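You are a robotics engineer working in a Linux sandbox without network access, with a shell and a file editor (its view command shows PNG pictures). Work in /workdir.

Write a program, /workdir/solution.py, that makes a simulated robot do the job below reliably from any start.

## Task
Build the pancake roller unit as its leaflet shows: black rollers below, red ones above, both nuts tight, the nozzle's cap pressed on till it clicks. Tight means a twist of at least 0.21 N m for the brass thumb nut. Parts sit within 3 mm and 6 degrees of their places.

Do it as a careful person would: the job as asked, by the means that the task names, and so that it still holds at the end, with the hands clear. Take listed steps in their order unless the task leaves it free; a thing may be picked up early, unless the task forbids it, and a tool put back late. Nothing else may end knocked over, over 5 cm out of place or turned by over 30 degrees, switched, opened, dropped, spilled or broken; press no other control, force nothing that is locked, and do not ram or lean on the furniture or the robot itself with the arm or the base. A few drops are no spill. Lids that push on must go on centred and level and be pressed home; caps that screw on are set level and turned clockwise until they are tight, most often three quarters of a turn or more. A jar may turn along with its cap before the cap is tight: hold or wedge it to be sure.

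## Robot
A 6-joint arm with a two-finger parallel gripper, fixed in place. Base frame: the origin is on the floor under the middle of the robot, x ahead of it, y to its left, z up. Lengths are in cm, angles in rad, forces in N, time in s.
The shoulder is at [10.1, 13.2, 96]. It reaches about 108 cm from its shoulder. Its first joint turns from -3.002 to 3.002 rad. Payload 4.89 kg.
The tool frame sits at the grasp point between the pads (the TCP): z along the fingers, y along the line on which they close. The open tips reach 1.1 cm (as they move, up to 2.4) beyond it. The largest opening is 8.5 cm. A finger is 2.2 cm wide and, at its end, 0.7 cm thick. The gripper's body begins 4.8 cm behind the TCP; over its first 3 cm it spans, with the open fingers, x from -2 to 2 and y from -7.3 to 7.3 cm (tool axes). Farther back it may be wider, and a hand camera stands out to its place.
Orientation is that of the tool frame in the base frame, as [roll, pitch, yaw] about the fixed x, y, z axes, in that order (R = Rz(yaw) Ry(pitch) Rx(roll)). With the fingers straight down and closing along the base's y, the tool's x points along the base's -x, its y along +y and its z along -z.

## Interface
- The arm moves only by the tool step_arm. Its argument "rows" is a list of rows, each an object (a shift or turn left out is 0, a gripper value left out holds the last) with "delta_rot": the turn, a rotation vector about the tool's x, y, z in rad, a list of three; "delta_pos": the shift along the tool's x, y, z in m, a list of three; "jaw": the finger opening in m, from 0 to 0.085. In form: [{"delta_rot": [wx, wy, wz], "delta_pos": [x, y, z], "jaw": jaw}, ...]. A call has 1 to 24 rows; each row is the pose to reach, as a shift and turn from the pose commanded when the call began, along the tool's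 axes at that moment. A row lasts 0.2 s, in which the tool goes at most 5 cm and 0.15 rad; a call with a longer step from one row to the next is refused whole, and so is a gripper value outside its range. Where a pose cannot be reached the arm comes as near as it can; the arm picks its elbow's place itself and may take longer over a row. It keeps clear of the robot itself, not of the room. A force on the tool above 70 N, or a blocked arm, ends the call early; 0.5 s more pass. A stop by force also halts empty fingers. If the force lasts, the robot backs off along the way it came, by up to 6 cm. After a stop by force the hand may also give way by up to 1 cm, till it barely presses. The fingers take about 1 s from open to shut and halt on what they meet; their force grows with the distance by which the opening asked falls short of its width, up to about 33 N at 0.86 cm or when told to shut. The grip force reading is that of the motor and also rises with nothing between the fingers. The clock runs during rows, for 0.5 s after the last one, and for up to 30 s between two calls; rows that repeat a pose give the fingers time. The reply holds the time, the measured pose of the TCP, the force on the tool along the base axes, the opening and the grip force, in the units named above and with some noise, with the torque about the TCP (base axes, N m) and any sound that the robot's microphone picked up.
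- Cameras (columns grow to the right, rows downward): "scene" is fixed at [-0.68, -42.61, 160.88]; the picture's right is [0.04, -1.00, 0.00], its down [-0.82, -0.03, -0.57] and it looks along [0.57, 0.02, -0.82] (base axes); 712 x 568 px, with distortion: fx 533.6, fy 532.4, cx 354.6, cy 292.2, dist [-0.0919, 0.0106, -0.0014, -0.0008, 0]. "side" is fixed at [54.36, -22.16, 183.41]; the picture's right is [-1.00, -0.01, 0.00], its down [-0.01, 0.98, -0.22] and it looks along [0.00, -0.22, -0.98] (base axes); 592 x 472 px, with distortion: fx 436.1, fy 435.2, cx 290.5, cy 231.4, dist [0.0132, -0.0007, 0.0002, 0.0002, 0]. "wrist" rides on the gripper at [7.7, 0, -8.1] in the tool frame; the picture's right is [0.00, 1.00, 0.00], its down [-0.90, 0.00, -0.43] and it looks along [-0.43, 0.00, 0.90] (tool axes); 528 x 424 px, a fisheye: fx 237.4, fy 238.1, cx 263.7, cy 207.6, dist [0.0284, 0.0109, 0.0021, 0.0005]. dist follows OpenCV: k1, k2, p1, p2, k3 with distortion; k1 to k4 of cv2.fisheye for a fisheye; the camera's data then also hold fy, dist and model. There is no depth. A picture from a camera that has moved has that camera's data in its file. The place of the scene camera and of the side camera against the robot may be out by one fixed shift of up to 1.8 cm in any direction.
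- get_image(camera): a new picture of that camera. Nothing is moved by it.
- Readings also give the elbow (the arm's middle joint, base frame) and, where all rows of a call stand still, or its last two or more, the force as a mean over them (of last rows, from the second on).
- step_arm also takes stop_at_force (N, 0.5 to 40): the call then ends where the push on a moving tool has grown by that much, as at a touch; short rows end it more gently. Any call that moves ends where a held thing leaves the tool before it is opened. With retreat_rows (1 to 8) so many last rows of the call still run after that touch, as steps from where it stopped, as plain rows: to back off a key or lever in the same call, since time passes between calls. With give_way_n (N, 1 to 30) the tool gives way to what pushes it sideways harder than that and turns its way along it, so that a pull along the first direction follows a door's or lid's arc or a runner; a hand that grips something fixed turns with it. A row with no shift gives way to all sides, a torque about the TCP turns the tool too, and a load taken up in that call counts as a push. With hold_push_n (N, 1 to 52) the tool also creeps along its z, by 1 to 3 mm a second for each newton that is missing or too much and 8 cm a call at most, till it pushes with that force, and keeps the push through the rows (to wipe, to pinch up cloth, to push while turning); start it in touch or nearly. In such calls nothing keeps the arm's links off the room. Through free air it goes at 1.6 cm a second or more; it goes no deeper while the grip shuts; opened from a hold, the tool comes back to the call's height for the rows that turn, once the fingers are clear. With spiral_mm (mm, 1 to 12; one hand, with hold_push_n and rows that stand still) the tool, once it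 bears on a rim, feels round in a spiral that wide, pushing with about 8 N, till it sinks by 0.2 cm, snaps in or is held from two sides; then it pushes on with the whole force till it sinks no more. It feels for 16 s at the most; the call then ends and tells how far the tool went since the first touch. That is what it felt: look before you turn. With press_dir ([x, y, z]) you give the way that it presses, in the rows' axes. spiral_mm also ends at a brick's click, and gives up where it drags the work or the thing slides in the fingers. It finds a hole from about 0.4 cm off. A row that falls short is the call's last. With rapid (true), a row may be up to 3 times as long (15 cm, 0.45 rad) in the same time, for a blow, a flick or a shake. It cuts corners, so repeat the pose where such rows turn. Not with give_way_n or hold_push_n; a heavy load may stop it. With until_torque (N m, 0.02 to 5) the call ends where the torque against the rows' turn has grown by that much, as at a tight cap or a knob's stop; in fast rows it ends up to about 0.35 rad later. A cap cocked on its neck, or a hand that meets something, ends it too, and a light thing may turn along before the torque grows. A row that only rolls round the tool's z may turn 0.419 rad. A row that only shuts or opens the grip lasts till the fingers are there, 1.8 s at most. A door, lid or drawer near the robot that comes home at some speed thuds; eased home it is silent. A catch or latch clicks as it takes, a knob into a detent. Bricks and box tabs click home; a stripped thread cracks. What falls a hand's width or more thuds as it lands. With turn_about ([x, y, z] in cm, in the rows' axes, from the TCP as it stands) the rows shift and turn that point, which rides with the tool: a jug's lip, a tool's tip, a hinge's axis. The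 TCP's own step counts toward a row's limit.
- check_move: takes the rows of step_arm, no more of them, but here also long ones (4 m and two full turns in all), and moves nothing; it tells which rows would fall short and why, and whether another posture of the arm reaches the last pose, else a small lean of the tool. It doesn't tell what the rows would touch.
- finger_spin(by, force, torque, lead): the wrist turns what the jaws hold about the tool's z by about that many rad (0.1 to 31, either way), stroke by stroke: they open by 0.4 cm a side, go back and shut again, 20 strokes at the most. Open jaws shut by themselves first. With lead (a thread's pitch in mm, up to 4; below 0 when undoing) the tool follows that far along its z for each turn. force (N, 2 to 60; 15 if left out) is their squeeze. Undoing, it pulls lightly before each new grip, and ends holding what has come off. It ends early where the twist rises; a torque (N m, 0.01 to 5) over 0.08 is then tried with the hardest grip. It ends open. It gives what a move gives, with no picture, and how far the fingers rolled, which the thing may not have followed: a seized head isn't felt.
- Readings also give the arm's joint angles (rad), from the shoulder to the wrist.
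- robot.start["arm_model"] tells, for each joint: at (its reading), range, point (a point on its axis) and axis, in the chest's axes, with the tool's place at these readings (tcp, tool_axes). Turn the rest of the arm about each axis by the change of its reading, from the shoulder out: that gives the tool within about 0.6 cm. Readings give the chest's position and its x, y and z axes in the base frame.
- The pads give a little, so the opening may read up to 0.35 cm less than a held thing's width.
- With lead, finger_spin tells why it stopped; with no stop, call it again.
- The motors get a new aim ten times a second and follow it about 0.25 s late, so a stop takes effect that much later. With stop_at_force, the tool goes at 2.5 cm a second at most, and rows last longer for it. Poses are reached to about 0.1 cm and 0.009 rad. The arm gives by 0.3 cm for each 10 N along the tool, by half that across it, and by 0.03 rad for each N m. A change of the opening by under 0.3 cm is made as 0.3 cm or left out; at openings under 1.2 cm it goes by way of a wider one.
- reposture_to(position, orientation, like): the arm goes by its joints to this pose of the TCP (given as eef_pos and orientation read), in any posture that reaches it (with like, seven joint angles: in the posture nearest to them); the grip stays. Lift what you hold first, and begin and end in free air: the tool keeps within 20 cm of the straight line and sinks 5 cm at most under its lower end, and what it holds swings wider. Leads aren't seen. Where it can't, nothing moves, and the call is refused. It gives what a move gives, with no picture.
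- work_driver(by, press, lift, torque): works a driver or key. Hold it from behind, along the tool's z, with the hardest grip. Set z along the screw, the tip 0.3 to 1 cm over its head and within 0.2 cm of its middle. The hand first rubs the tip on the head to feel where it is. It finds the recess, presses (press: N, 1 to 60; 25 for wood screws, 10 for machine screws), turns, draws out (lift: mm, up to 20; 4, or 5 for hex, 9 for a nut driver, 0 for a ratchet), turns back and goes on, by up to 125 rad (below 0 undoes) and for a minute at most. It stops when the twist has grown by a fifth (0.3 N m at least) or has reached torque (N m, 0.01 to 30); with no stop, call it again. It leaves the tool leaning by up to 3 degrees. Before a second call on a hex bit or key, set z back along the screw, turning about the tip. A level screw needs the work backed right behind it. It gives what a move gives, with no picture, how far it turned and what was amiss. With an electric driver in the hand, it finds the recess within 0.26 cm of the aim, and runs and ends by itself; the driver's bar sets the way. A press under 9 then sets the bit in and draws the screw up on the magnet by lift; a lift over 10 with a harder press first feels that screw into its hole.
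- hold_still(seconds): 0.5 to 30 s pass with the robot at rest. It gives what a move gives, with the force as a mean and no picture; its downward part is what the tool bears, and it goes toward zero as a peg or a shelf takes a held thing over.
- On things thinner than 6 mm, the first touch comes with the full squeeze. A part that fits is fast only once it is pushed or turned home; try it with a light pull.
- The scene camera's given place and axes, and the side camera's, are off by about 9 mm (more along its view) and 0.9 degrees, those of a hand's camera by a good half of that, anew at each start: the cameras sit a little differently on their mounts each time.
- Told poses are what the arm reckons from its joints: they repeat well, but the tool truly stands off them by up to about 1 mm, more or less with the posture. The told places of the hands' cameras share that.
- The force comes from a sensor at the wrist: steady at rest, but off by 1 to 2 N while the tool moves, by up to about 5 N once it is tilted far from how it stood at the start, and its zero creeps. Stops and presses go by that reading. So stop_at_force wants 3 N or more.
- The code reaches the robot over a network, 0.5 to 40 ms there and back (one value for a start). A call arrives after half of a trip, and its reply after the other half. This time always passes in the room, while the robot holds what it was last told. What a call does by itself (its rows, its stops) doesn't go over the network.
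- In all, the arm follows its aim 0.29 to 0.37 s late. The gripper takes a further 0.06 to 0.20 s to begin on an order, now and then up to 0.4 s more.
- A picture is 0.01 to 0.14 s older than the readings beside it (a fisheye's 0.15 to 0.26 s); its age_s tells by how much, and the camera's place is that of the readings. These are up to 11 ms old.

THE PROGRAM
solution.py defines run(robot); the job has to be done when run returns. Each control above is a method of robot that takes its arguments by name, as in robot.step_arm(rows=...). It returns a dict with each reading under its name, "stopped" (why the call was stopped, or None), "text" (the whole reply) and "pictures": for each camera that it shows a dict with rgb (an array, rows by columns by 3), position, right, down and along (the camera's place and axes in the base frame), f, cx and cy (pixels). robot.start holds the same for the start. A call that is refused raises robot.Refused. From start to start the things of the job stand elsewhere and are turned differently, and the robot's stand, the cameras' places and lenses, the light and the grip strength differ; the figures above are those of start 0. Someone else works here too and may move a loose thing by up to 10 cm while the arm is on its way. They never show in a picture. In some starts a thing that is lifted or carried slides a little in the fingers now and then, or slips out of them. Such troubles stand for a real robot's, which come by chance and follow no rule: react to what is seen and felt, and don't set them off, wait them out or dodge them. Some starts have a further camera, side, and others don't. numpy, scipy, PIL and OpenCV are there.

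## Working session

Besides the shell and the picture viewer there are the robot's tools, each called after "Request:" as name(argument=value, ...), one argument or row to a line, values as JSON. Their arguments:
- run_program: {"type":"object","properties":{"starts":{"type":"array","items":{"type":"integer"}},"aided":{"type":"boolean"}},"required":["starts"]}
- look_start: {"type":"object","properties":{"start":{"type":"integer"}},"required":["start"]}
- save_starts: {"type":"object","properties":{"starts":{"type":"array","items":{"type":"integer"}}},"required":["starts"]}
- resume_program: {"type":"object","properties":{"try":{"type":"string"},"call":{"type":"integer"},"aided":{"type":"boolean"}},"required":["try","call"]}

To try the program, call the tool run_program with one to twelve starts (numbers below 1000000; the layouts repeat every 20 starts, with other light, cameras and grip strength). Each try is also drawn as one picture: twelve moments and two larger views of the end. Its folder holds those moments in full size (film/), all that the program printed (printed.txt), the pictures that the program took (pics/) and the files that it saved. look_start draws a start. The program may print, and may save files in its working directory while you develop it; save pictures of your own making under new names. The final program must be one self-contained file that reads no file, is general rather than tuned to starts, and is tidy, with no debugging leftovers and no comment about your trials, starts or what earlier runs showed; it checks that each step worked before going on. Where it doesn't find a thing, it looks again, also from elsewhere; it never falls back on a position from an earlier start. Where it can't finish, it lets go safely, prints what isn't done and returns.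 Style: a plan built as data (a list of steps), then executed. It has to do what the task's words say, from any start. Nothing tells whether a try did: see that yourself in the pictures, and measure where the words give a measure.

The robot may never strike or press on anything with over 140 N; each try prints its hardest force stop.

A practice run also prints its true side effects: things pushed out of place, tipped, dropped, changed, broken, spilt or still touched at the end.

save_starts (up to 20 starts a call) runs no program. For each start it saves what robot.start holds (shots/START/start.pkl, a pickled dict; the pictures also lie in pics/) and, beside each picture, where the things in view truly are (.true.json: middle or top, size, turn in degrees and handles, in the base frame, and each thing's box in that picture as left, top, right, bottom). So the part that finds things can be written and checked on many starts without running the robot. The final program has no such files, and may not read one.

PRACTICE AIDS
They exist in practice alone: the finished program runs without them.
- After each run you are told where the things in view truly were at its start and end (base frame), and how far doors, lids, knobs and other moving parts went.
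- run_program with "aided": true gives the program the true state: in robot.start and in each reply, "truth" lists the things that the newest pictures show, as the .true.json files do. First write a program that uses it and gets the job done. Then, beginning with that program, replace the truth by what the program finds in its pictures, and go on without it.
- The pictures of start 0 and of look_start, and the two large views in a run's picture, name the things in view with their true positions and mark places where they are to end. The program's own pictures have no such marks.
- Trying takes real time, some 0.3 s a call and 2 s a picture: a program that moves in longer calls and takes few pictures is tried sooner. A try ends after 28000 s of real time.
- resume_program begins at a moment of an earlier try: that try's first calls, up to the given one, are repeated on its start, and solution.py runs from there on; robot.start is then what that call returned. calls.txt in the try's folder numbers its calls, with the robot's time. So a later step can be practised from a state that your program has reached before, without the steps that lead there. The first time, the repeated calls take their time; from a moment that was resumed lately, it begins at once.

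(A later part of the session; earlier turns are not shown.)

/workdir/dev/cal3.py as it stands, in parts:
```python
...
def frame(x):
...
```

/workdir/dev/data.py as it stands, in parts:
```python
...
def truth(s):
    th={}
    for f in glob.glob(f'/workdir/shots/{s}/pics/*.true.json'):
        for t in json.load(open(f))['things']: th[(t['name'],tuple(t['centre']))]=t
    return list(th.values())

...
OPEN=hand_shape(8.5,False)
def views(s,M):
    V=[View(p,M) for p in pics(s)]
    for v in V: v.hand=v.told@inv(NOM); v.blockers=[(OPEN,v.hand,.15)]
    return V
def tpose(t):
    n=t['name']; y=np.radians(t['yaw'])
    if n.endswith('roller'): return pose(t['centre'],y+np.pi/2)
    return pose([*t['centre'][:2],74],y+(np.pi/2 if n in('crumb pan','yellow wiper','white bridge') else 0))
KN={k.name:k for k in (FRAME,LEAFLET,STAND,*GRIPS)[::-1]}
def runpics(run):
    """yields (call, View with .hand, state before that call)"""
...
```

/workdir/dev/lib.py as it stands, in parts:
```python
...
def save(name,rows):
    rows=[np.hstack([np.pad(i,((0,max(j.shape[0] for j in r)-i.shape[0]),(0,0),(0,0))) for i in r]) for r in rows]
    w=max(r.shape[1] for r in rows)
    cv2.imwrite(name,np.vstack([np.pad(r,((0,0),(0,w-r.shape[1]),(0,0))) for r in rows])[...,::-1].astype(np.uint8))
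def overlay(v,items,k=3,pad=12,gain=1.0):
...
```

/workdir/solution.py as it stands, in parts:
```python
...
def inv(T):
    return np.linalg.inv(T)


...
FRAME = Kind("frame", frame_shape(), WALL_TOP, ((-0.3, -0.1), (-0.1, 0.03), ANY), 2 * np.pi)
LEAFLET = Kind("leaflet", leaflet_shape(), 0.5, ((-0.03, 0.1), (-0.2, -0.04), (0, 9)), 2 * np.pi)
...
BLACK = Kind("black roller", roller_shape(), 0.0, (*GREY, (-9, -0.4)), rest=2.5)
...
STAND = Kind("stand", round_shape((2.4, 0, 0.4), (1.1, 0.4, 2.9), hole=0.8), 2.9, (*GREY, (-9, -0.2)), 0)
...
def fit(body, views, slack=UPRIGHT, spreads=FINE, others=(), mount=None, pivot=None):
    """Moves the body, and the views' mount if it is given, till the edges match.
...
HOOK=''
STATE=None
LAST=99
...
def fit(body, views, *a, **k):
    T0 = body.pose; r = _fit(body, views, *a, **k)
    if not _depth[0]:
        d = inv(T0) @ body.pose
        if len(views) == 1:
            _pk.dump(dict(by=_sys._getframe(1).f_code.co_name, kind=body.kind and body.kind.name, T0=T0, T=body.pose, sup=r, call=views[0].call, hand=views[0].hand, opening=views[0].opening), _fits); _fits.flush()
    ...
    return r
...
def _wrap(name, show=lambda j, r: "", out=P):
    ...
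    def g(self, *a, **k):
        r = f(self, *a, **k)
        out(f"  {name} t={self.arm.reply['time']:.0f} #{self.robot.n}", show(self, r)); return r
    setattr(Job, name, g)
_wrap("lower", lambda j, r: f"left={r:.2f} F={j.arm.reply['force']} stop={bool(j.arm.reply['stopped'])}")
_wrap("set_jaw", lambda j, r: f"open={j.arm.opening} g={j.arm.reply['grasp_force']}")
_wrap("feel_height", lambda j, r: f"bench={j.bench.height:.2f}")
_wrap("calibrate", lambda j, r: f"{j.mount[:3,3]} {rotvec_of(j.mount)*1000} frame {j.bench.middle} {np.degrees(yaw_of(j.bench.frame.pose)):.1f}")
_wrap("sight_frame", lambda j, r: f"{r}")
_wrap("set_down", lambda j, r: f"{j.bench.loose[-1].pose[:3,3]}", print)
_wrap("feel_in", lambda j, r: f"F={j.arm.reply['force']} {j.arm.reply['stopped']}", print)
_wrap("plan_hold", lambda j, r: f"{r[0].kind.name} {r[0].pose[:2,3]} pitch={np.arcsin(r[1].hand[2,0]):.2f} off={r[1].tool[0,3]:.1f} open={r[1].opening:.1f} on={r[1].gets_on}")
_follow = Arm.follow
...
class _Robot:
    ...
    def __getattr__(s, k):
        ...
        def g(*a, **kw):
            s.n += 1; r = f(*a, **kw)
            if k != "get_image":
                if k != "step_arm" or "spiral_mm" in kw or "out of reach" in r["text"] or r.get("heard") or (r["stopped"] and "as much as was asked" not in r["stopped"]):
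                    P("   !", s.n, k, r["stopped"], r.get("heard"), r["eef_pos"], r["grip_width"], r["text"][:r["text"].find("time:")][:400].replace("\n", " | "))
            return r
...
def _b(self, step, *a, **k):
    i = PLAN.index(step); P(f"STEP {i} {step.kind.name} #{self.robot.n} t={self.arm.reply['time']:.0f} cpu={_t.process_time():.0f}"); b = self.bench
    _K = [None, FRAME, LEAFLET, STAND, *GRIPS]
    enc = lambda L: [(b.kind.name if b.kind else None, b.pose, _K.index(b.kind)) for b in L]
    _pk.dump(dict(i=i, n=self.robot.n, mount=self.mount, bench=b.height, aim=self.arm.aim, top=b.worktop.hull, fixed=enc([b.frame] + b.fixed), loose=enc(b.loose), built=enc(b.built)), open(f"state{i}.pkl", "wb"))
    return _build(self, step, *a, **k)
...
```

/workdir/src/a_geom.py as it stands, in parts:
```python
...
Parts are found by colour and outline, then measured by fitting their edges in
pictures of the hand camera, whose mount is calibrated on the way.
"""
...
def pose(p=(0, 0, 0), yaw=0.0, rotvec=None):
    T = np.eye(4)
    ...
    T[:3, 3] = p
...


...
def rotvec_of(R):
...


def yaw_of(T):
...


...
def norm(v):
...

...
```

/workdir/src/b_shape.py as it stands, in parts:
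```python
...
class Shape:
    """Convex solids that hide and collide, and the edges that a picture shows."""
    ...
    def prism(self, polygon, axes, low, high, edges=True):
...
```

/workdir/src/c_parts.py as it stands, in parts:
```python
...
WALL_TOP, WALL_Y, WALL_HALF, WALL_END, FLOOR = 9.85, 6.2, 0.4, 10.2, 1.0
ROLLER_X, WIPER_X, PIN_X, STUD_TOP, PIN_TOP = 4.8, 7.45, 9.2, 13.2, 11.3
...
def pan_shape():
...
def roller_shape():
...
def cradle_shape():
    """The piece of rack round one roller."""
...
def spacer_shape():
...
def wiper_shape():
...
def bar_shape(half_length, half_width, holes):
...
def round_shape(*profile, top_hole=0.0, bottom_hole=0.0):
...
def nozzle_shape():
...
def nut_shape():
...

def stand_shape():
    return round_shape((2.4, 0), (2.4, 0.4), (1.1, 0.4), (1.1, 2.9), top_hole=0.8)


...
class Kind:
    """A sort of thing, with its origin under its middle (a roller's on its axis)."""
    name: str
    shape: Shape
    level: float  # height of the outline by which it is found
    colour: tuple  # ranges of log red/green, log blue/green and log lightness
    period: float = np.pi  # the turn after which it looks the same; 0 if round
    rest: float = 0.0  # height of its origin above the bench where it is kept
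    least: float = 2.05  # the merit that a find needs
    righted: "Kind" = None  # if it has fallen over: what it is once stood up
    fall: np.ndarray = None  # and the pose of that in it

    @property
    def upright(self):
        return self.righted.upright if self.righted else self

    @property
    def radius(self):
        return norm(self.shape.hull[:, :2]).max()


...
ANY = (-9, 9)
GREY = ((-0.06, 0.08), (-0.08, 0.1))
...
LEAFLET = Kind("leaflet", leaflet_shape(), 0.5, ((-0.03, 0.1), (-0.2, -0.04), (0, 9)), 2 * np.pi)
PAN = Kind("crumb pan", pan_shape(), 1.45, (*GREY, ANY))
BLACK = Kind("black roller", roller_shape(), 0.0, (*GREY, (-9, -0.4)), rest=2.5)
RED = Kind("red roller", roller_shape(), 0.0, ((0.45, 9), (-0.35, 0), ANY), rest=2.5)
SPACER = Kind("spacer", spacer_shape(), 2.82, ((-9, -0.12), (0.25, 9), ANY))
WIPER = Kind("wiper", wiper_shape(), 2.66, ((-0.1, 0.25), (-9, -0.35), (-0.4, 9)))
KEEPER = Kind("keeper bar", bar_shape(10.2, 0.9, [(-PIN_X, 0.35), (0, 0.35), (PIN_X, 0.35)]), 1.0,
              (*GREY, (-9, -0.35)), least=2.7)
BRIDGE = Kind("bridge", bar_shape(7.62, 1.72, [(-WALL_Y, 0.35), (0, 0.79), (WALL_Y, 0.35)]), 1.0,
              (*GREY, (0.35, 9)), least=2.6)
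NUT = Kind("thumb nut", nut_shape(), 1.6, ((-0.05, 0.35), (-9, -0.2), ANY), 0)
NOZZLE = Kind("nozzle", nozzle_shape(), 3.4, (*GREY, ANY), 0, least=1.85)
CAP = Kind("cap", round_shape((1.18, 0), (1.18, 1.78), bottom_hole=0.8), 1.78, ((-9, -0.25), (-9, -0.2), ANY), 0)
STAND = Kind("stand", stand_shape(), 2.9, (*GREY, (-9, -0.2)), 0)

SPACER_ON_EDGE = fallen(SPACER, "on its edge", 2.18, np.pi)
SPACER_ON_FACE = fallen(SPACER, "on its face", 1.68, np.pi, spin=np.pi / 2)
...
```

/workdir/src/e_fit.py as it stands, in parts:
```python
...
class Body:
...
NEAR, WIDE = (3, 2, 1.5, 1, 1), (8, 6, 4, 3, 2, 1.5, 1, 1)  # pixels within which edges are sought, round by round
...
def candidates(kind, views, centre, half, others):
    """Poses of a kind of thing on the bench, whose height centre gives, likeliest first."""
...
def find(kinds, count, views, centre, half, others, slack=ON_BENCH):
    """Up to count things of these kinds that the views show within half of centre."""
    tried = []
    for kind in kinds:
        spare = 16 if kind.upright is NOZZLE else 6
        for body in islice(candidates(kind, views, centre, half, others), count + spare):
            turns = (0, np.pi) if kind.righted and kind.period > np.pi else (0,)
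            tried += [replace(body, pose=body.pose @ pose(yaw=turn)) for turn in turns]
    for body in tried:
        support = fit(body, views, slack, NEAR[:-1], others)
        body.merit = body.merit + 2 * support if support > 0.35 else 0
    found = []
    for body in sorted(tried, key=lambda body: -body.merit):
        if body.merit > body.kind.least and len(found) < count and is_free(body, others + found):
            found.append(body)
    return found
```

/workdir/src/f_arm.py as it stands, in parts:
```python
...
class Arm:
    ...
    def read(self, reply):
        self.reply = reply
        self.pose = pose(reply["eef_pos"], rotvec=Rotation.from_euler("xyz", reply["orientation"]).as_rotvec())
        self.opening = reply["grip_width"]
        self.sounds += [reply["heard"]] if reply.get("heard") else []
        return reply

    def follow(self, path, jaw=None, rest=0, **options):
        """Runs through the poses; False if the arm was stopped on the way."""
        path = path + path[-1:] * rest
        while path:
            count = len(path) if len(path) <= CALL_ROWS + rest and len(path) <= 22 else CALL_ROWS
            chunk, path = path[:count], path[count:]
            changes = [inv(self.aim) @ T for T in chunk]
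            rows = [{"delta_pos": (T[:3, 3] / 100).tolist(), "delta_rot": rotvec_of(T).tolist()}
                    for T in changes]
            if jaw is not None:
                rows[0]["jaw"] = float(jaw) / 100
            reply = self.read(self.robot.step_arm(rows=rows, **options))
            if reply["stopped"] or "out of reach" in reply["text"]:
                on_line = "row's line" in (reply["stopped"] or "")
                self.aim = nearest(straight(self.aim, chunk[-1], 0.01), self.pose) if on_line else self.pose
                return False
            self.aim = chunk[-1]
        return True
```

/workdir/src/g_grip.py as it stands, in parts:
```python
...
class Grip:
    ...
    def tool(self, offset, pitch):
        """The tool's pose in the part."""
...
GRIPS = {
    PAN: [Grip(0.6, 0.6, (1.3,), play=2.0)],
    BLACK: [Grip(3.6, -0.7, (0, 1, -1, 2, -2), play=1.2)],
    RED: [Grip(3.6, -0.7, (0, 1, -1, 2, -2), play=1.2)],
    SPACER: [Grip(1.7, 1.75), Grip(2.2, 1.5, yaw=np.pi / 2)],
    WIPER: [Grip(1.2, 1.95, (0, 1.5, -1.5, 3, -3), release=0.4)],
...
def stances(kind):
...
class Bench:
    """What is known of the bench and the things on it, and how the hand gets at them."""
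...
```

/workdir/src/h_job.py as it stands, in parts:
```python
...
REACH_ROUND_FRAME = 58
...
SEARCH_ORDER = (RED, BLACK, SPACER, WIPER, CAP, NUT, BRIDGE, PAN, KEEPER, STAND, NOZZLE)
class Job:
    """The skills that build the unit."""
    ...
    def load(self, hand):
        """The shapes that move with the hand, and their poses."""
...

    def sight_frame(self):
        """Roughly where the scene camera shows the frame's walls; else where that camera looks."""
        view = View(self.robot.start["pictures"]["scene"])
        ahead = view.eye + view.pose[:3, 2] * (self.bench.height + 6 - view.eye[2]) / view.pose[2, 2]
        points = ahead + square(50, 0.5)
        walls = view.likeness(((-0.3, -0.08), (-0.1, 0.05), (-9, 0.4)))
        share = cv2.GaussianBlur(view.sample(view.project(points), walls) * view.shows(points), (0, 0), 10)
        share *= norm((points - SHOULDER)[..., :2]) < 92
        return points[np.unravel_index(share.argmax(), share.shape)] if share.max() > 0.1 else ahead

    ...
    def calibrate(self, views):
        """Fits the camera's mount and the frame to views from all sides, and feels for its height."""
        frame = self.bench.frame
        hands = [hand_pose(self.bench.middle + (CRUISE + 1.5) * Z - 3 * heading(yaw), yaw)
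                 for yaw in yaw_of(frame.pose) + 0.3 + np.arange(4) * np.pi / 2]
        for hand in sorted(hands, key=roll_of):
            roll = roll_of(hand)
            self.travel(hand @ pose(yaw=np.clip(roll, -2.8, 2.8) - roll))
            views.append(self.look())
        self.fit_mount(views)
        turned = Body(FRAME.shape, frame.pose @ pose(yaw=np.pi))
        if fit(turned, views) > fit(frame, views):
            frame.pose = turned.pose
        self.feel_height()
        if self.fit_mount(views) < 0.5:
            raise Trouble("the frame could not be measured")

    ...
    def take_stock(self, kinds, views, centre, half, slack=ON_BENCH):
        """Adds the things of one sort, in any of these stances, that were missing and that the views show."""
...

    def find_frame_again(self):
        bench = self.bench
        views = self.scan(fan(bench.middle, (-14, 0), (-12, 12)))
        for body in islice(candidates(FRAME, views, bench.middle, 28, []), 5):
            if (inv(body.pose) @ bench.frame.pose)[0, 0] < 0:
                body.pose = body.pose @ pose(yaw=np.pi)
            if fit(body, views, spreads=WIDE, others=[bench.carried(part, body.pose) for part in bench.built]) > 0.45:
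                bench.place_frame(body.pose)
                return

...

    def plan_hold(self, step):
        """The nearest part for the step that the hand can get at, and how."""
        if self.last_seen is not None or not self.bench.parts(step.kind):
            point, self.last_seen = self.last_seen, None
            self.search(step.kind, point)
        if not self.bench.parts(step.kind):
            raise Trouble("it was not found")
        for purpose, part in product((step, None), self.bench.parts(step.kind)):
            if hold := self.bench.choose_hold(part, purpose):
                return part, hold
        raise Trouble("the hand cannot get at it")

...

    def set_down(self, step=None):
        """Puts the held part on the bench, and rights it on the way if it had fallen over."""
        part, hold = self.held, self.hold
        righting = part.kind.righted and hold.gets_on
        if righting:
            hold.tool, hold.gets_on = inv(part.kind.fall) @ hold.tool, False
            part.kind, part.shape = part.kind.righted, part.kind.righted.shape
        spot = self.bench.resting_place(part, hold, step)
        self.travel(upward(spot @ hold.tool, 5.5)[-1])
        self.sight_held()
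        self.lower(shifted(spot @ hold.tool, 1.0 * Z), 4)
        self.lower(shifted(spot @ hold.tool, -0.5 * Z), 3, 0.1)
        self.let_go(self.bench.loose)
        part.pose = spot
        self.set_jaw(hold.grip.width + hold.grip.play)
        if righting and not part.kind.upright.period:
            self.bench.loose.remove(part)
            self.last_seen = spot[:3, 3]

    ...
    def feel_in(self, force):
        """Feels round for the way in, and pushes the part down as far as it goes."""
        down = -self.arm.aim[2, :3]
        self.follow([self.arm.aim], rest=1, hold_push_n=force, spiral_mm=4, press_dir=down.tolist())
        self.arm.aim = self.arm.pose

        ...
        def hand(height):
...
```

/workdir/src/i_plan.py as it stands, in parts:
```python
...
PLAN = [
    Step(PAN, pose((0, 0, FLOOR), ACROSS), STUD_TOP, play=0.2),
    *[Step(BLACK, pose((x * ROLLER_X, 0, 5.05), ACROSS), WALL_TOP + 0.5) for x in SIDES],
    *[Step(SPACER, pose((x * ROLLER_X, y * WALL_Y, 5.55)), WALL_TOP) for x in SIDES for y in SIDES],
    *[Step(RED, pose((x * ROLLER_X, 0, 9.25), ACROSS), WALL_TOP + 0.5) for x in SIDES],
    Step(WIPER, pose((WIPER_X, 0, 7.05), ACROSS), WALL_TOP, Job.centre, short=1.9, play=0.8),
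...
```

```bash
cd /workdir && cat dev/data.py dev/sc.py dev/lg.sh dev/lib.py dev/s2.py; ls runs
```

```text
from lib import *
def loadpic(f):
    d=json.load(open(f[:-4]+'.json')); d['rgb']=cv2.imread(f)[...,::-1].copy(); return d
def rundir(s): return glob.glob(f'/workdir/runs/00[567]_start{s}')[0]
def pics(s): return [loadpic(f) for f in sorted(glob.glob(rundir(s)+'/pics/*_wrist.png'))[1:]]
def start(s): return pickle.load(open(f'/workdir/shots/{s}/start.pkl','rb'))
def truth(s):
    th={}
    for f in glob.glob(f'/workdir/shots/{s}/pics/*.true.json'):
        for t in json.load(open(f))['things']: th[(t['name'],tuple(t['centre']))]=t
    return list(th.values())

NOM=pose((7.745,-.05,-8.115)); NOM[:3,:3]=np.array([[0,-.9028,-.4301],[1,0,0],[0,-.4301,.9028]])
OPEN=hand_shape(8.5,False)
def views(s,M):
    V=[View(p,M) for p in pics(s)]
    for v in V: v.hand=v.told@inv(NOM); v.blockers=[(OPEN,v.hand,.15)]
    return V
def tpose(t):
    n=t['name']; y=np.radians(t['yaw'])
    if n.endswith('roller'): return pose(t['centre'],y+np.pi/2)
    return pose([*t['centre'][:2],74],y+(np.pi/2 if n in('crumb pan','yellow wiper','white bridge') else 0))
KN={k.name:k for k in (FRAME,LEAFLET,STAND,*GRIPS)[::-1]}
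def runpics(run):
    """yields (call, View with .hand, state before that call)"""
    d=glob.glob(f'/workdir/runs/{run}*')[0]
    calls=[int(l.split()[0]) for l in open(d+'/calls.txt') if 'get_image' in l]
    fs=sorted(glob.glob(d+'/pics/*_wrist.png'))[1:]
    S=sorted((pickle.load(open(f,'rb')) for f in glob.glob(d+'/state*.pkl')),key=lambda s:s['n'])
    for c,f in zip(calls[::-1],fs[::-1]):
        s=([x for x in S if x['n']<c] or S[:1])[-1]
        v=View(loadpic(f),s['mount'].copy()); v.hand=v.told@inv(NOM); v.file=f
        yield c,v,s
def fits(run):
    f=open(glob.glob(f'/workdir/runs/{run}*')[0]+'/fits.pkl','rb'); out=[]
    while True:
        try: out.append(pickle.load(f))
        except EOFError: return out
from data import *
import sys
# sc.py RUN zoom call... : wrist pics by call number (nearest get_image at or after), fits overlaid
run=sys.argv[1]; k=float(sys.argv[2]); d=glob.glob(f'/workdir/runs/{run}*')[0]
P={c:v for c,v,s in runpics(run)}
F=fits(run); ims=[]
for a in sys.argv[3:]:
    c=min(x for x in P if x>=int(a)); v=P[c]
    im=cv2.resize(np.clip(255*(v.rgb/255)**.85,0,255),None,fx=k,fy=k,interpolation=cv2.INTER_CUBIC).clip(0,255).astype(np.uint8)
    f=[f for f in F if f['call']==c and f['kind']]
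    if f and not os.environ.get('RAW'):
        e=Edges(v,KN[f[0]['kind']].shape,f[0]['T'],2)
        for p in (v.project(e.points) if e.count else []): cv2.circle(im,tuple((((p+.5)*k-.5)*16).astype(int)),12,(255,0,255),-1,cv2.LINE_AA,4)
    if k>1.6: im=im[int(110*k):int(350*k),int(140*k):int(390*k)].copy()
    cv2.putText(im,str(c),(4,16),0,.6,(255,255,0),2); ims.append(im)
save('/tmp/a.png',[ims[i:i+3] for i in range(0,len(ims),3)])
#!/bin/bash
# lg.sh RUNPREFIX step [laststep] : compact log of steps
f=$(ls -d /workdir/runs/$1* | head -1)/log.txt
awk -v a=$2 -v b=${3:-$2} '/^STEP/{s=$2;on=(s>=a&&s<=b)} a<0&&!/^STEP/&&!seen{print} /^STEP/{seen=1} on' $f | grep -v "^##   feel_in\|sight_held - .*xx" | sed -e 's/ *fit //; s/ n=1//; s/  */ /g; s/\[ /[/g; s/ \]/]/g; s/-0\. /0 /g; s/ 0\. / 0 /g; s/\[0\. /[0 /g; s/-\?0\.\]/0]/g; s/; the commanded pose[^N]*//; s/stopped in row//; s/sight_held/held/; s/track_frame -/frame/; s/stop=False//' | cut -c1-${W:-170}
import glob,pickle,json,os
src=''.join(open(f).read() for f in sorted(glob.glob('/workdir/src/[a-z]_*.py')))
exec(compile(src,'solution','exec'))
def ortho(v,T,xr,yr,res,axes=(X,Y),img=None):
    xs=np.arange(xr[0],xr[1],res)+res/2; ys=np.arange(yr[1],yr[0],-res)-res/2
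    A,B=np.meshgrid(xs,ys); P=apply(T,A[...,None]*axes[0]+B[...,None]*axes[1])
    uv=v.project(P).astype(np.float32)
    return np.clip(cv2.remap(v.rgb if img is None else img,uv[...,0],uv[...,1],cv2.INTER_CUBIC),0,255).astype(np.uint8)
def grid(im,xr,yr,res,step=1.0):
    im=im.copy()
    for x in np.arange(np.ceil(xr[0]/step)*step,xr[1],step):
        for y in np.arange(np.ceil(yr[0]/step)*step,yr[1],step):
            cv2.circle(im,(int((x-xr[0])/res),int((yr[1]-y)/res)),1,(255,0,255),-1)
        cv2.putText(im,f'{x:g}',(int((x-xr[0])/res)-6,10),0,0.35,(255,255,0))
    for y in np.arange(np.ceil(yr[0]/step)*step,yr[1],step): cv2.putText(im,f'{y:g}',(0,int((yr[1]-y)/res)+4),0,0.35,(255,255,0))
    return im
def save(name,rows):
    rows=[np.hstack([np.pad(i,((0,max(j.shape[0] for j in r)-i.shape[0]),(0,0),(0,0))) for i in r]) for r in rows]
    w=max(r.shape[1] for r in rows)
    cv2.imwrite(name,np.vstack([np.pad(r,((0,0),(0,w-r.shape[1]),(0,0))) for r in rows])[...,::-1].astype(np.uint8))
def overlay(v,items,k=3,pad=12,gain=1.0):
    pts=[]
    for shape,T in items:
        e=Edges(v,shape,T,2,[(s,t,0.0) for s,t in items if s is not shape or t is not T])
        if e.count: pts.append(v.project(e.points))
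    if not pts: return np.zeros((10,10,3),np.uint8)
    pts=np.vstack(pts); lo=np.maximum(pts.min(0)-pad,0).astype(int); hi=np.minimum(pts.max(0)+pad,v.size).astype(int)
    im=np.clip(gain*cv2.resize(v.rgb[lo[1]:hi[1],lo[0]:hi[0]],None,fx=k,fy=k,interpolation=cv2.INTER_CUBIC),0,255).astype(np.uint8)
    for p in pts: cv2.circle(im,tuple((((p-lo+.5)*k-.5)*16).astype(int)),16,(255,0,255),-1,cv2.LINE_AA,4)
    return im
def gfit(build,x0,obs,sig,M,free_mount=True,sched=(6,4,3,2,1.5,1.2,1,1),verbose=True):
    """build(x)-> dict name:(shape,T); obs: list (name,view). dims+poses by finite differences"""
    x=np.array(x0,float); sig=np.array(sig,float)
    for spread in sched:
        B=build(x); Bs=[]
        for j in range(len(x)):
            d=x.copy(); d[j]+=1e-6; Bs.append(build(d))
        J=[];r=[];w=[];per=[]
        for name,v in obs:
            sh,T=B[name][:2]
            if len(B[name])>2: T=v.hand@T
            e=Edges(v,sh,T,max(2,2*spread))
            if not e.count: continue
            m,ww=e.peaks(spread)
            eye=apply(inv(T),v.eye); P0=apply(T,sh.samples(eye)[0])
            idx=np.array([np.argmin(norm(P0-p)) for p in e.points])
            cols=[]
            for b in Bs:
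                T1=b[name][1] if len(b[name])==2 else v.hand@b[name][1]
                P1=apply(T1,b[name][0].samples(apply(inv(T1),v.eye))[0])
                cols.append(((P1[idx]-P0[idx])*e.gain).sum(1)/1e-6 if len(P1)==len(P0) else np.zeros(e.count))
            J.append(np.c_[np.array(cols).T,e.by_mount()*free_mount]); r.append(m); w.append(ww)
            per.append((name,round(float(np.median(np.abs(m[ww>.5]))),2) if (ww>.5).any() else None))
        J=np.vstack(J);r=np.concatenate(r);w=np.concatenate(w); d=np.zeros(J.shape[1])
        for _ in range(6):
            W=w/(1+((r-J@d)/(0.4*spread))**2)**2
            pr=1/np.r_[sig,[.5]*3,[.02]*3]**2
            d=np.linalg.solve(J.T@(W[:,None]*J)+np.diag(pr),J.T@(W*r))
        x+=d[:-6]; M[:]=nudge(M,d[-6:])
    if verbose: print(per); print('mount',M[:3,3].round(3),rotvec_of(M).round(4))
    return x
from data import *
import sys
for run,c0,c1,truthxy in (('014_start1',129,140,(65,-58.7)),('014_start3',159,166,(33.2,-66)),('009',0,0,None)):
    if not truthxy: continue
    P=[(c,v,s) for c,v,s in runpics(run) if c0<=c<=c1 and v.hand[2,3]>95][::-1][:4]
    V=[v for c,v,s in P]; s=P[0][2]
    for v in V: v.blockers=[(OPEN,v.hand,.1)]
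    others=[Body(KN[n].shape,T,KN[n]) for n,T in s['fixed']+s['built']+s['loose'] if n and n!='spacer']
    print(run,[c for c,v,s in P])
    for k in (SPACER,SPACER_ON_EDGE,SPACER_ON_FACE):
        k.least=0
        r=find([k],2,V,np.r_[truthxy,s['bench']],25,others)
        print(k.name,[(round(float(b.merit),2),b.pose[:2,3].round(1).tolist(),round(np.degrees(yaw_of(b.pose))),round(fit(b,V),2)) for b in r])
# upright spacers against the fallen models
for run in ('014_start1','014_start2','014_start3','014_start4'):
    P=[(c,v,s) for c,v,s in runpics(run)][::-1][:15]; V=[v for c,v,s in P]; s=P[0][2]
    for v in V: v.blockers=[(OPEN,v.hand,.1)]
    others=[Body(KN[n].shape,T,KN[n]) for n,T in s['fixed']+s['built']+s['loose'] if n and n!='spacer']
    for k in (SPACER,SPACER_ON_EDGE,SPACER_ON_FACE):
        r=find([k],5,V,s['fixed'][0][1][:3,3],58,others)
        print(run,k.name,[round(float(b.merit),2) for b in r])
002_start0
003_start0
004_start0
005_start0
005_start3
006_start1
006_start10
006_start2
006_start4
006_start5
006_start6
006_start7
006_start8
006_start9
007_start11
007_start12
007_start13
007_start14
007_start15
007_start16
007_start17
007_start18
007_start19
008_start0
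009_start0
010_start0
011_start0
012_start0
013_start0
014_start1
014_start2
014_start3
014_start4
015_start1
016_start4
017_start15
017_start19
017_start2
017_start3
017_start6
017_start9
```

```bash
cd /workdir && cat > dev/trace.py <<'EOF'


# dev tracing
import time as _t, pickle as _pk, sys as _sys, builtins as _bi
np.set_printoptions(suppress=True, precision=2, linewidth=200)
_log = open("log.txt", "w"); _short = []
def P(*a): _bi.print(*a, file=_log, flush=True)
def print(*a): P("##", *a); _bi.print(*a)
_measure = measure; _fits = open("fits.pkl", "wb")
_look = Job.look
def _l(self):
    v = _look(self); v.call, v.hand, v.opening = self.robot.n, self.arm.pose, self.arm.opening
    return v
Job.look = _l
def measure(body, views, *a, **k):
    T0 = body.pose; r = _measure(body, views, *a, **k); d = inv(T0) @ body.pose; by = _sys._getframe(1).f_code.co_name
    for v in views:
        _pk.dump(dict(by=by, kind=body.kind and body.kind.name, T0=T0, T=body.pose, sup=r, call=v.call, hand=v.hand, opening=v.opening), _fits); _fits.flush()
    P(f"    fit {by} {body.kind.name if body.kind else '-'} #{views[0].call} n={len(views)} sup={r:.2f} d={d[:3,3]} r={np.degrees(rotvec_of(d)).round(1)}")
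    return r
_find = find
def find(kinds, *a, **k):
    r = _find(kinds, *a, **k)
    P("    find", kinds[0].name, [(kinds.index(b.kind), round(float(b.merit), 2), b.pose[:2, 3].round(1).tolist()) for b in r]); return r
def _wrap(name, show=lambda j, r: "", out=P):
    f = getattr(Job, name)
    def g(self, *a, **k):
        r = f(self, *a, **k)
        out(f"  {name} t={self.arm.reply['time']:.0f} #{self.robot.n}", show(self, r)); return r
    setattr(Job, name, g)
_wrap("lower", lambda j, r: f"left={r:.2f} F={j.arm.reply['force']} stop={bool(j.arm.reply['stopped'])}")
_wrap("set_jaw", lambda j, r: f"open={j.arm.opening} g={j.arm.reply['grasp_force']}")
_wrap("feel_height", lambda j, r: f"bench={j.bench.height:.2f}")
_wrap("calibrate", lambda j, r: f"{j.mount[:3,3]} {rotvec_of(j.mount)*1000} frame {j.bench.middle} {np.degrees(yaw_of(j.bench.frame.pose)):.1f}")
_wrap("sight_frame", lambda j, r: f"{r}")
_wrap("set_down", lambda j, r: f"{(j.arm.pose @ inv(j.hold.tool))[:3,3]}", print)
_wrap("feel_in", lambda j, r: f"F={j.arm.reply['force']} {j.arm.reply['stopped']}")
_wrap("centre"); _wrap("find_frame_again", out=print)
_wrap("plan_hold", lambda j, r: f"{r[0].kind.name} {r[0].pose[:2,3]} pitch={np.arcsin(r[1].hand[2,0]):.2f} off={r[1].tool[0,3]:.1f} open={r[1].opening:.1f} on={r[1].gets_on}")
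class _Robot:
    def __init__(s, r): s.r = r; s.n = 0; s.start = r.start; s.Refused = r.Refused
    def __getattr__(s, k):
        f = getattr(s.r, k)
        def g(*a, **kw):
            s.n += 1; r = f(*a, **kw)
            if k != "get_image":
                if k != "step_arm" or "spiral_mm" in kw or "out of reach" in r["text"] or r.get("heard") or (r["stopped"] and "as much as was asked" not in r["stopped"]):
                    P("   !", s.n, k, r["stopped"], r.get("heard"), r["eef_pos"], r["grip_width"], r["text"][:r["text"].find("time:")][:400].replace("\n", " | "))
            return r
        return g
_build = Job.build
def _b(self, step, *a, **k):
    i = PLAN.index(step); P(f"STEP {i} {step.kind.name} #{self.robot.n} t={self.arm.reply['time']:.0f} cpu={_t.process_time():.0f}"); b = self.bench
    enc = lambda L: [(b.kind.name if b.kind else None, b.pose) for b in L]
    _pk.dump(dict(i=i, n=self.robot.n, mount=self.mount, bench=b.height, aim=self.arm.aim, top=b.worktop.hull, fixed=enc([b.frame] + b.fixed), loose=enc(b.loose), built=enc(b.built)), open(f"state{i}.pkl", "wb"))
    return _build(self, step, *a, **k)
Job.build = _b
_run = run
def run(robot):
    robot = _Robot(robot)
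    if STATE:
        S = _pk.loads(STATE); KN = {k.name: k for k in (FRAME, LEAFLET, STAND, *GRIPS)}; robot.n = S["n"]
        def survey(self):
            dec = lambda L: [Body(KN[e[0]].shape, e[1], KN[e[0]]) if e[0] else Body(cradle_shape(), e[1]) for e in L]
            b = self.bench; self.mount[:] = S["mount"]; b.height = S["bench"]; self.arm.aim = S["aim"]
            b.fixed, b.loose, b.built = dec(S["fixed"]), dec(S["loose"]), dec(S["built"]); b.frame = b.fixed.pop(0)
            b.worktop = Shape().prism(cv2.convexHull(np.float32(S['top'][:, :2]))[:, 0], (X, Y, Z), 50, 99, False)
        Job.survey = survey
        _b2 = Job.build
        Job.build = lambda self, step, *a, **k: _b2(self, step, *a, **k) if S["i"] <= PLAN.index(step) < LAST else None
    exec(HOOK, globals())
    _run(robot)
EOF
cat > dev/d1.py <<'EOF'
# detection check on the survey pictures of full runs
from data import *
import sys,time
def bodies(L): return [Body(KN[e[0]].shape,e[1],KN[e[0]]) for e in L if e[0] in KN]
for run in sys.argv[1:]:
    R=list(runpics(run))[::-1]; d=glob.glob(f'/workdir/runs/{run}*')[0]
    s=pickle.load(open(d+'/state0.pkl','rb'))
    V=[v for c,v,_ in R if c<=s['n']]
    for v in V: v.blockers=[(OPEN,v.hand,.1)]; v.mount=s['mount']
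    job=Job.__new__(Job); b=job.bench=Bench(s['bench']); f=bodies(s['fixed']); b.frame=f[0]; b.fixed=[x for x in f if x.kind is LEAFLET]
    tr=truth(int(d.split('start')[1])%20)
    t=time.time(); out=[]
    for k in SEARCH_ORDER:
        r=job.take_stock([k],V,b.middle,REACH_ROUND_FRAME)
        out.append(k.name.split()[0]+':'+','.join(f'{x.merit:.2f}'+('' if min(norm(np.array(t['centre'][:2])-x.pose[:2,3]) for t in tr)<.35 else f'[{x.pose[0,3]:.0f},{x.pose[1,3]:.0f}]') for x in r))
    print(run,len(V),' '.join(out),f'{time.time()-t:.0f}s',flush=True)
EOF
cd dev && (python3 d1.py 017_start2 017_start3 017_start6 & python3 d1.py 017_start9 017_start15 017_start19; wait)
```

```text
017_start2 19 red:2.96,2.94 black:2.53,2.34 spacer:2.90,2.86,2.79,2.57 wiper:3.50 cap:3.53[67,-24] thumb:3.58,3.48[58,-31] bridge:3.39 crumb:2.75 keeper:3.57,3.32 stand:2.73[53,-36] nozzle:2.05 59s
017_start9 19 red:3.04,2.95 black:2.78,2.65 spacer:2.96,2.95,2.80,2.76 wiper:3.52 cap:3.48[75,-56] thumb:3.64,3.55[61,-35] bridge:3.51 crumb:2.77 keeper:3.56,3.31 stand:2.72[53,-37] nozzle:2.28 60s
017_start3 19 red:3.12,3.03 black:2.68,2.54 spacer:2.99,2.98,2.95,2.91 wiper:3.63 cap:3.57[49,-31] thumb:3.52[40,-44],3.43 bridge:3.31 crumb:2.90 keeper:3.49,3.36 stand:2.57[46,-36] nozzle:2.48 60s
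017_start15 19 red:3.13,3.07 black:2.72,2.64 spacer:2.91,2.89,2.85,2.82 wiper:3.49 cap:3.60[44,-45] thumb:3.58,3.44[49,-23] bridge:3.62 crumb:2.81 keeper:3.55,3.30 stand:2.76[46,-36] nozzle:2.36 61s
017_start6 19 red:3.00,2.99 black:2.61 spacer:3.08,2.99,2.89,2.87 wiper:3.51 cap:3.55[70,-56] thumb:3.45[60,-22],3.43 bridge:3.69 crumb:2.87 keeper:3.37,3.28 stand:2.66[53,-36] nozzle:2.17 56s
017_start19 19 red:3.00,2.89 black:2.68 spacer:2.95,2.91,2.90,2.89 wiper:3.49 cap:3.53[70,-64] thumb:3.51,3.39[77,-27] bridge:3.51 crumb:2.85 keeper:3.38,3.20 stand:2.69[56,-40] nozzle:2.31 58s
```

```bash
cd /workdir/dev && cat > d2.py <<'EOF'
from data import *
import sys,time
def bodies(L): return [Body(KN[e[0]].shape,e[1],KN[e[0]]) for e in L if e[0] in KN]
for run in sys.argv[1:]:
    R=list(runpics(run))[::-1]; d=glob.glob(f'/workdir/runs/{run}*')[0]
    s=pickle.load(open(d+'/state0.pkl','rb'))
    V=[v for c,v,_ in R if c<=s['n']]
    for v in V: v.blockers=[(OPEN,v.hand,.1)]; v.mount=s['mount']
    f=bodies(s['fixed']); others=[f[0]]+[x for x in f if x.kind is LEAFLET]
    tr=truth(int(d.split('start')[1])%20)
    print(run,[(t['centre'],t['yaw']) for t in tr if 'black' in t['name']])
    for b in islice(candidates(BLACK,V,f[0].pose[:3,3],58,others),8):
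        m=b.merit; p=b.pose[:2,3].copy(); y=np.degrees(yaw_of(b.pose)); sup=fit(b,V,ON_BENCH,NEAR[:-1],others)
        print('   ',round(float(m),2),p.round(1),round(y),round(sup,2),b.pose[:2,3].round(1))
    ims=[]
    for t in tr:
        if 'black' in t['name']:
            T=tpose(t); vs=sorted(V,key=lambda v:norm(v.eye-T[:3,3]))[:4]
            ims.append([overlay(v,[(BLACK.shape,T)],2) for v in vs])
    save(f'/tmp/{run}.png',ims)
EOF
python3 d2.py 017_start6 & python3 d2.py 017_start19; wait
```

```text
017_start6 [([98.0, -21.8, 76.5], -131.0), ([89.9, -31.2, 76.5], -131.0)]
    1.19 [ 98.3 -21.4] 140 0.71 [ 98.  -21.9]
    1.06 [ 90.3 -30.4] 140 0.31 [ 90.4 -30.5]
    1.03 [ 92.3 -30.7] 144 0.26 [ 92.3 -30.5]
    0.97 [ 67.6 -76.2] 126 0.19 [ 67.5 -75.9]
    0.97 [ 68.8 -77.9] 126 0.18 [ 68.9 -77.8]
    0.97 [ 69.3 -78.7] 126 0.19 [ 69.5 -78.6]
    0.9 [ 98.8 -23.7] 122 0.25 [ 98.7 -23.7]
    0.87 [ 97.8 -23.7] 126 0.29 [ 97.8 -23.3]
017_start19 [([102.5, -22.1, 76.5], -142.0), ([92.8, -29.8, 76.5], -142.0)]
    1.25 [103.  -22.2] 130 0.68 [102.4 -22.1]
    1.13 [ 93.5 -29.7] 126 0.42 [ 93.  -29.6]
    0.9 [ 68.8 -80.2] 104 0.22 [ 68.9 -80.1]
    0.89 [ 69.8 -83.7] 104 0.2 [ 69.8 -83.8]
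    0.84 [ 54.  -70.9] 50 0.11 [ 54.  -70.9]
    0.84 [ 55.  -69.4] 54 0.13 [ 55.1 -69.4]
    0.82 [ 84.5 -35.2] 130 0.19 [ 84.5 -35.4]
    0.82 [ 86.3 -36.7] 130 0.18 [ 86.5 -36.6]
```

View /tmp/017_start6.png

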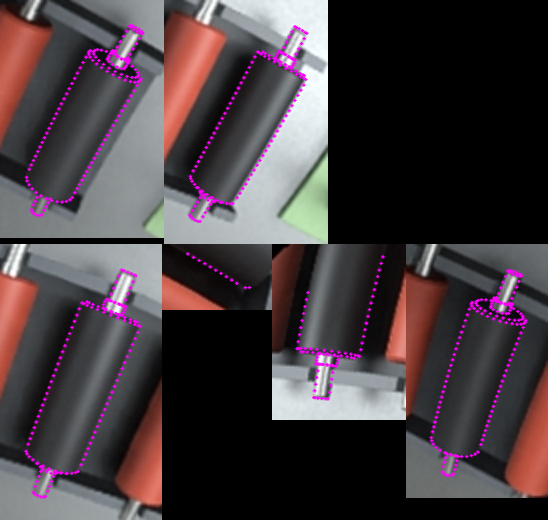

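```bash
cd /workdir && python3 - <<'EOF'
p='src/e_fit.py'; s=open(p).read()
s=s.replace("""        support = fit(body, views, slack, NEAR[:-1], others)
        body.merit""","""        support = measure(body, views, [slack], others)
        body.merit""")
open(p,'w').write(s)
EOF
cd dev && cat > d1.py <<'EOF'
# detection check on the survey pictures of full runs
from data import *
import sys,time
def bodies(L): return [Body(KN[e[0]].shape,e[1],KN[e[0]]) for e in L if e[0] in KN]
for run in sys.argv[1:]:
    R=list(runpics(run))[::-1]; d=glob.glob(f'/workdir/runs/{run}*')[0]
    s=pickle.load(open(d+'/state0.pkl','rb'))
    V=[v for c,v,_ in R if c<=s['n']]
    for v in V: v.blockers=[(OPEN,v.hand,.1)]; v.mount=s['mount']
    job=Job.__new__(Job); b=job.bench=Bench(s['bench']); f=bodies(s['fixed']); b.frame=f[0]; b.fixed=[x for x in f if x.kind is LEAFLET]
    t=time.time(); out=[]
    for k in SEARCH_ORDER:
        n=max(1,sum(st.kind is k for st in PLAN)); least=k.least; k.least=0
        r=find([k],n+1,V,b.middle,REACH_ROUND_FRAME,b.bodies); k.least=least
        b.loose+=[x for x in r[:n] if x.merit>least]
        out.append(k.name.split()[0]+':'+','.join(f'{x.merit:.2f}' for x in r[:n])+'|'+','.join(f'{x.merit:.2f}' for x in r[n:]))
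    print(run,len(V),' '.join(out),f'{time.time()-t:.0f}s',flush=True)
EOF
export OMP_NUM_THREADS=1 OPENBLAS_NUM_THREADS=1; (python3 d1.py 017_start2 017_start3 017_start6 & python3 d1.py 017_start9 017_start15 017_start19; wait)
```

```text
017_start2 19 red:2.96,2.93|1.83 black:2.51,2.34| spacer:2.90,2.87,2.80,2.57| wiper:3.49| cap:3.53|1.70 thumb:3.57,3.47|1.35 bridge:3.39|1.47 crumb:2.75|1.70 keeper:3.57,3.33|1.79 stand:2.73| nozzle:2.04| 127s
017_start9 19 red:3.03,2.96|2.00 black:2.77,2.64| spacer:2.96,2.95,2.79,2.77| wiper:3.51| cap:3.48|1.65 thumb:3.64,3.55|1.46 bridge:3.51| crumb:2.76|1.68 keeper:3.56,3.31|1.83 stand:2.72| nozzle:2.28|1.63 127s
017_start3 19 red:3.12,3.03|2.12 black:2.68,2.54| spacer:2.98,2.98,2.94,2.91|1.49 wiper:3.63|1.23 cap:3.56|1.75 thumb:3.52,3.44|1.31 bridge:3.31|1.58 crumb:2.90| keeper:3.50,3.36| stand:2.57| nozzle:2.48|1.79 120s
017_start15 19 red:3.12,3.07|2.08 black:2.71,2.64| spacer:2.91,2.89,2.85,2.83| wiper:3.49| cap:3.62|1.62 thumb:3.56,3.44|1.65 bridge:3.62|1.49 crumb:2.82|1.93 keeper:3.56,3.30|1.74 stand:2.75| nozzle:2.37|1.78 125s
017_start6 19 red:3.00,2.99|1.96 black:2.62,2.45| spacer:3.08,3.00,2.89,2.87|1.50 wiper:3.51| cap:3.55|1.56 thumb:3.44,3.43|1.67 bridge:3.69| crumb:2.87|1.62 keeper:3.38,3.29|1.84 stand:2.66| nozzle:2.17|1.67 125s
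017_start19 19 red:3.01,2.88|1.90 black:2.67,2.51| spacer:2.97,2.91,2.91,2.88|1.54 wiper:3.49| cap:3.53|1.65 thumb:3.50,3.40|1.64 bridge:3.51| crumb:2.85| keeper:3.39,3.20|1.75 stand:2.69| nozzle:2.32|1.65 127s
```

```bash
cd /workdir && python3 - <<'EOF'
p='src/c_parts.py'; s=open(p).read()
a=s.index('PAN = Kind('); b=s.index('SPACER_ON_EDGE =')
s=s[:a]+'''PAN = Kind("crumb pan", pan_shape(), 1.45, (*GREY, ANY))
BLACK = Kind("black roller", roller_shape(), 0.0, (*GREY, (-9, -0.4)), rest=2.5, least=2.0)
RED = Kind("red roller", roller_shape(), 0.0, ((0.45, 9), (-0.35, 0), ANY), rest=2.5, least=2.4)
SPACER = Kind("spacer", spacer_shape(), 2.82, ((-9, -0.12), (0.25, 9), ANY), least=2.05)
WIPER = Kind("wiper", wiper_shape(), 2.66, ((-0.1, 0.25), (-9, -0.35), (-0.4, 9)))
KEEPER = Kind("keeper bar", bar_shape(10.2, 0.9, [(-PIN_X, 0.35), (0, 0.35), (PIN_X, 0.35)]), 1.0,
              (*GREY, (-9, -0.35)), least=2.7)
BRIDGE = Kind("bridge", bar_shape(7.62, 1.72, [(-WALL_Y, 0.35), (0, 0.79), (WALL_Y, 0.35)]), 1.0,
              (*GREY, (0.35, 9)), least=2.6)
NUT = Kind("thumb nut", nut_shape(), 1.6, ((-0.05, 0.35), (-9, -0.2), ANY), 0)
NOZZLE = Kind("nozzle", nozzle_shape(), 3.4, (*GREY, ANY), 0, least=1.85)
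CAP = Kind("cap", cap_shape(), 1.78, ((-9, -0.25), (-9, -0.2), ANY), 0)
STAND = Kind("stand", stand_shape(), 2.9, (*GREY, (-9, -0.2)), 0)

'''+s[b:]
s=s.replace("least: float = 2.05","least: float = 2.25")
s=s.replace('''def stand_shape():''','''def cap_shape():
    return round_shape((1.18, 0), (1.18, 1.78), bottom_hole=0.8)


def stand_shape():''')
open(p,'w').write(s)
EOF
tail -25 runs/017_start15/log.txt | cut -c1-200; tail -12 runs/017_start9/log.txt | cut -c1-200; cat runs/017_start9/printed.txt | tail; ls runs/017_start9
```

```text
  lower t=980 #393 left=-0.01 F=[-0.7, 0.1, 1.0] stop=False
  set_jaw t=982 #394 open=2.8 g=32.3
    fit sight_held thumb nut n=1 sup=0.73 d=[ 0.04 -0.01 -0.  ] r=[ 0.  -0.3  0. ]
    fit sight_held - n=1 sup=0.73 d=[-0.2  -0.01 -0.23] r=[ 0.   1.7 -0. ]
    fit track_frame - n=1 sup=0.85 d=[ 0.02 -0.06 -0.  ] r=[-0.   0.  -0.3]
  lower t=989 #398 left=1.31 F=[-0.1, 0.5, -0.6] stop=True
   ! 399 step_arm stopped in row 2: it sank and bears again, or is held from two sides; the commanded pose is now the measured one None [56.9, -41.13, 89.3] 2.73 
##   feel_in t=995 #399 F=[0.0, 0.1, 1.4] stopped in row 2: it sank and bears again, or is held from two sides; the commanded pose is now the measured one
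  set_jaw t=997 #400 open=3.64 g=0.1
    fit track_frame - n=1 sup=0.86 d=[-0.04  0.    0.  ] r=[ 0.   0.  -0.1]
  lower t=1003 #405 left=-0.01 F=[0.1, 0.0, 0.8] stop=False
   ! 406 finger_spin None None [56.85, -41.05, 89.0] 4.13 
  lower t=1070 #407 left=0.00 F=[-0.4, 0.7, 0.9] stop=False
   ! 408 finger_spin None None [56.75, -41.01, 88.71] 4.13 
  lower t=1134 #409 left=-0.04 F=[0.0, 0.4, 0.2] stop=False
   ! 410 finger_spin the twist at the wrist rose to the torque asked for None [56.83, -41.04, 88.6] 4.13 
    fit track_frame - n=1 sup=0.80 d=[ 0.08  0.03 -0.  ] r=[-0.  0. -0.]
    fit inspect thumb nut n=1 sup=0.70 d=[-0.01  0.07 -0.  ] r=[ 0.  -0.2  0. ]
STEP 15 nozzle #412 t=1171 cpu=111
  plan_hold t=1171 #412 nozzle [ 55.14 -21.8 ] pitch=0.00 off=0.0 open=3.9 on=True
    fit take nozzle n=1 sup=0.00 d=[-0.07  0.08 -0.  ] r=[-0.  0. -0.]
## nozzle: it was not where it had been seen
    find nozzle []
   ! 424 step_arm None None [8.34, -43.94, 98.96] 8.47 
## Stopped: the arm was stopped: out of reach. Not done: nozzle, cap
    find wiper []
## wiper: it was not found
    find wiper []
    find wiper []
## wiper: it was not found
    find wiper []
    find wiper []
## wiper: it was not found
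    find wiper []
    find wiper []
## wiper: it was not found
## Stopped: it could not be put in. Not done: wiper, keeper bar, keeper bar, bridge, thumb nut, thumb nut, nozzle, cap
wiper: it slipped out of the fingers
wiper: it was not found
wiper: it was not found
wiper: it was not found
wiper: it was not found
wiper: it was not found
Stopped: it could not be put in. Not done: wiper, keeper bar, keeper bar, bridge, thumb nut, thumb nut, nozzle, cap
calls.txt
film
film.png
fits.pkl
log.txt
pics
printed.txt
solution.py
state0.pkl
state1.pkl
state2.pkl
state3.pkl
state4.pkl
state5.pkl
state6.pkl
state7.pkl
state8.pkl
state9.pkl
```

```bash
cd /workdir && grep -n "slipped" -B6 -A6 runs/017_start9/log.txt | cut -c1-200 | tail -30; cd dev && cat > d3.py <<'EOF'
# d3.py RUN c0 c1 KINDNAME x y : all stances of a kind on the pictures of calls c0..c1
from data import *
import sys,time
def bodies(L): return [Body(KN[e[0]].shape,e[1],KN[e[0]]) for e in L if e[0] in KN]
run,c0,c1,name,x,y=sys.argv[1:7]; kind=KN[name]
R=[(c,v,s) for c,v,s in runpics(run) if int(c0)<=c<=int(c1)][::-1]; V=[v for c,v,s in R]; s=R[0][2]
for v in V: v.blockers=[(OPEN,v.hand,.1)]
print([c for c,v,s in R])
others=[b for b in bodies(s['fixed']+s['built']+s['loose']) if b.kind.upright is not kind or norm(b.pose[:2,3]-[float(x),float(y)])>14]+[b for b in bodies(s['built']) if b.kind is kind]
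rows=[]
for k in stances(kind):
    k.least=0
    r=find([k],2,V,np.r_[float(x),float(y),s['bench']],18+kind.radius,others,ASKEW if kind.rest else ON_BENCH)
    print(k.name,[(round(float(b.merit),2),b.pose[:2,3].round(1).tolist(),round(np.degrees(yaw_of(b.pose))),round(fit(b,V),2)) for b in r])
    if r: rows.append([overlay(v,[(r[0].shape,r[0].pose)],4 if kind.radius<3 else 2) for v in V[:4]])
save('/tmp/a.png',rows)
EOF
python3 d3.py 017_start15 413 423 nozzle 55 -22
```

```text
132-STEP 9 wiper #171 t=368 cpu=78
133-  plan_hold t=368 #171 wiper [ 43.66 -53.3 ] pitch=0.00 off=0.0 open=2.6 on=True
134-    fit take wiper n=1 sup=0.89 d=[ 0.05 -0.01 -0.  ] r=[ 0. -0. -0.]
135-  lower t=379 #176 left=-0.05 F=[0.5, 0.3, 0.4] stop=False
136-  set_jaw t=381 #177 open=1.2 g=19.1
137-   ! 178 step_arm stopped in row 5: the held thing left the tool; the commanded pose is now the measured one None [43.66, -53.19, 88.6] 0.39 
138:## wiper: it slipped out of the fingers
139-    find wiper []
140-    find wiper []
141-    find wiper []
142-    find wiper []
143-## wiper: it was not found
144-    find wiper []
[414, 417, 419, 421, 423]
nozzle []
nozzle on its side []
nozzle leaning [(1.65, [49.4, -32.1], -163, np.float64(0.44))]
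```

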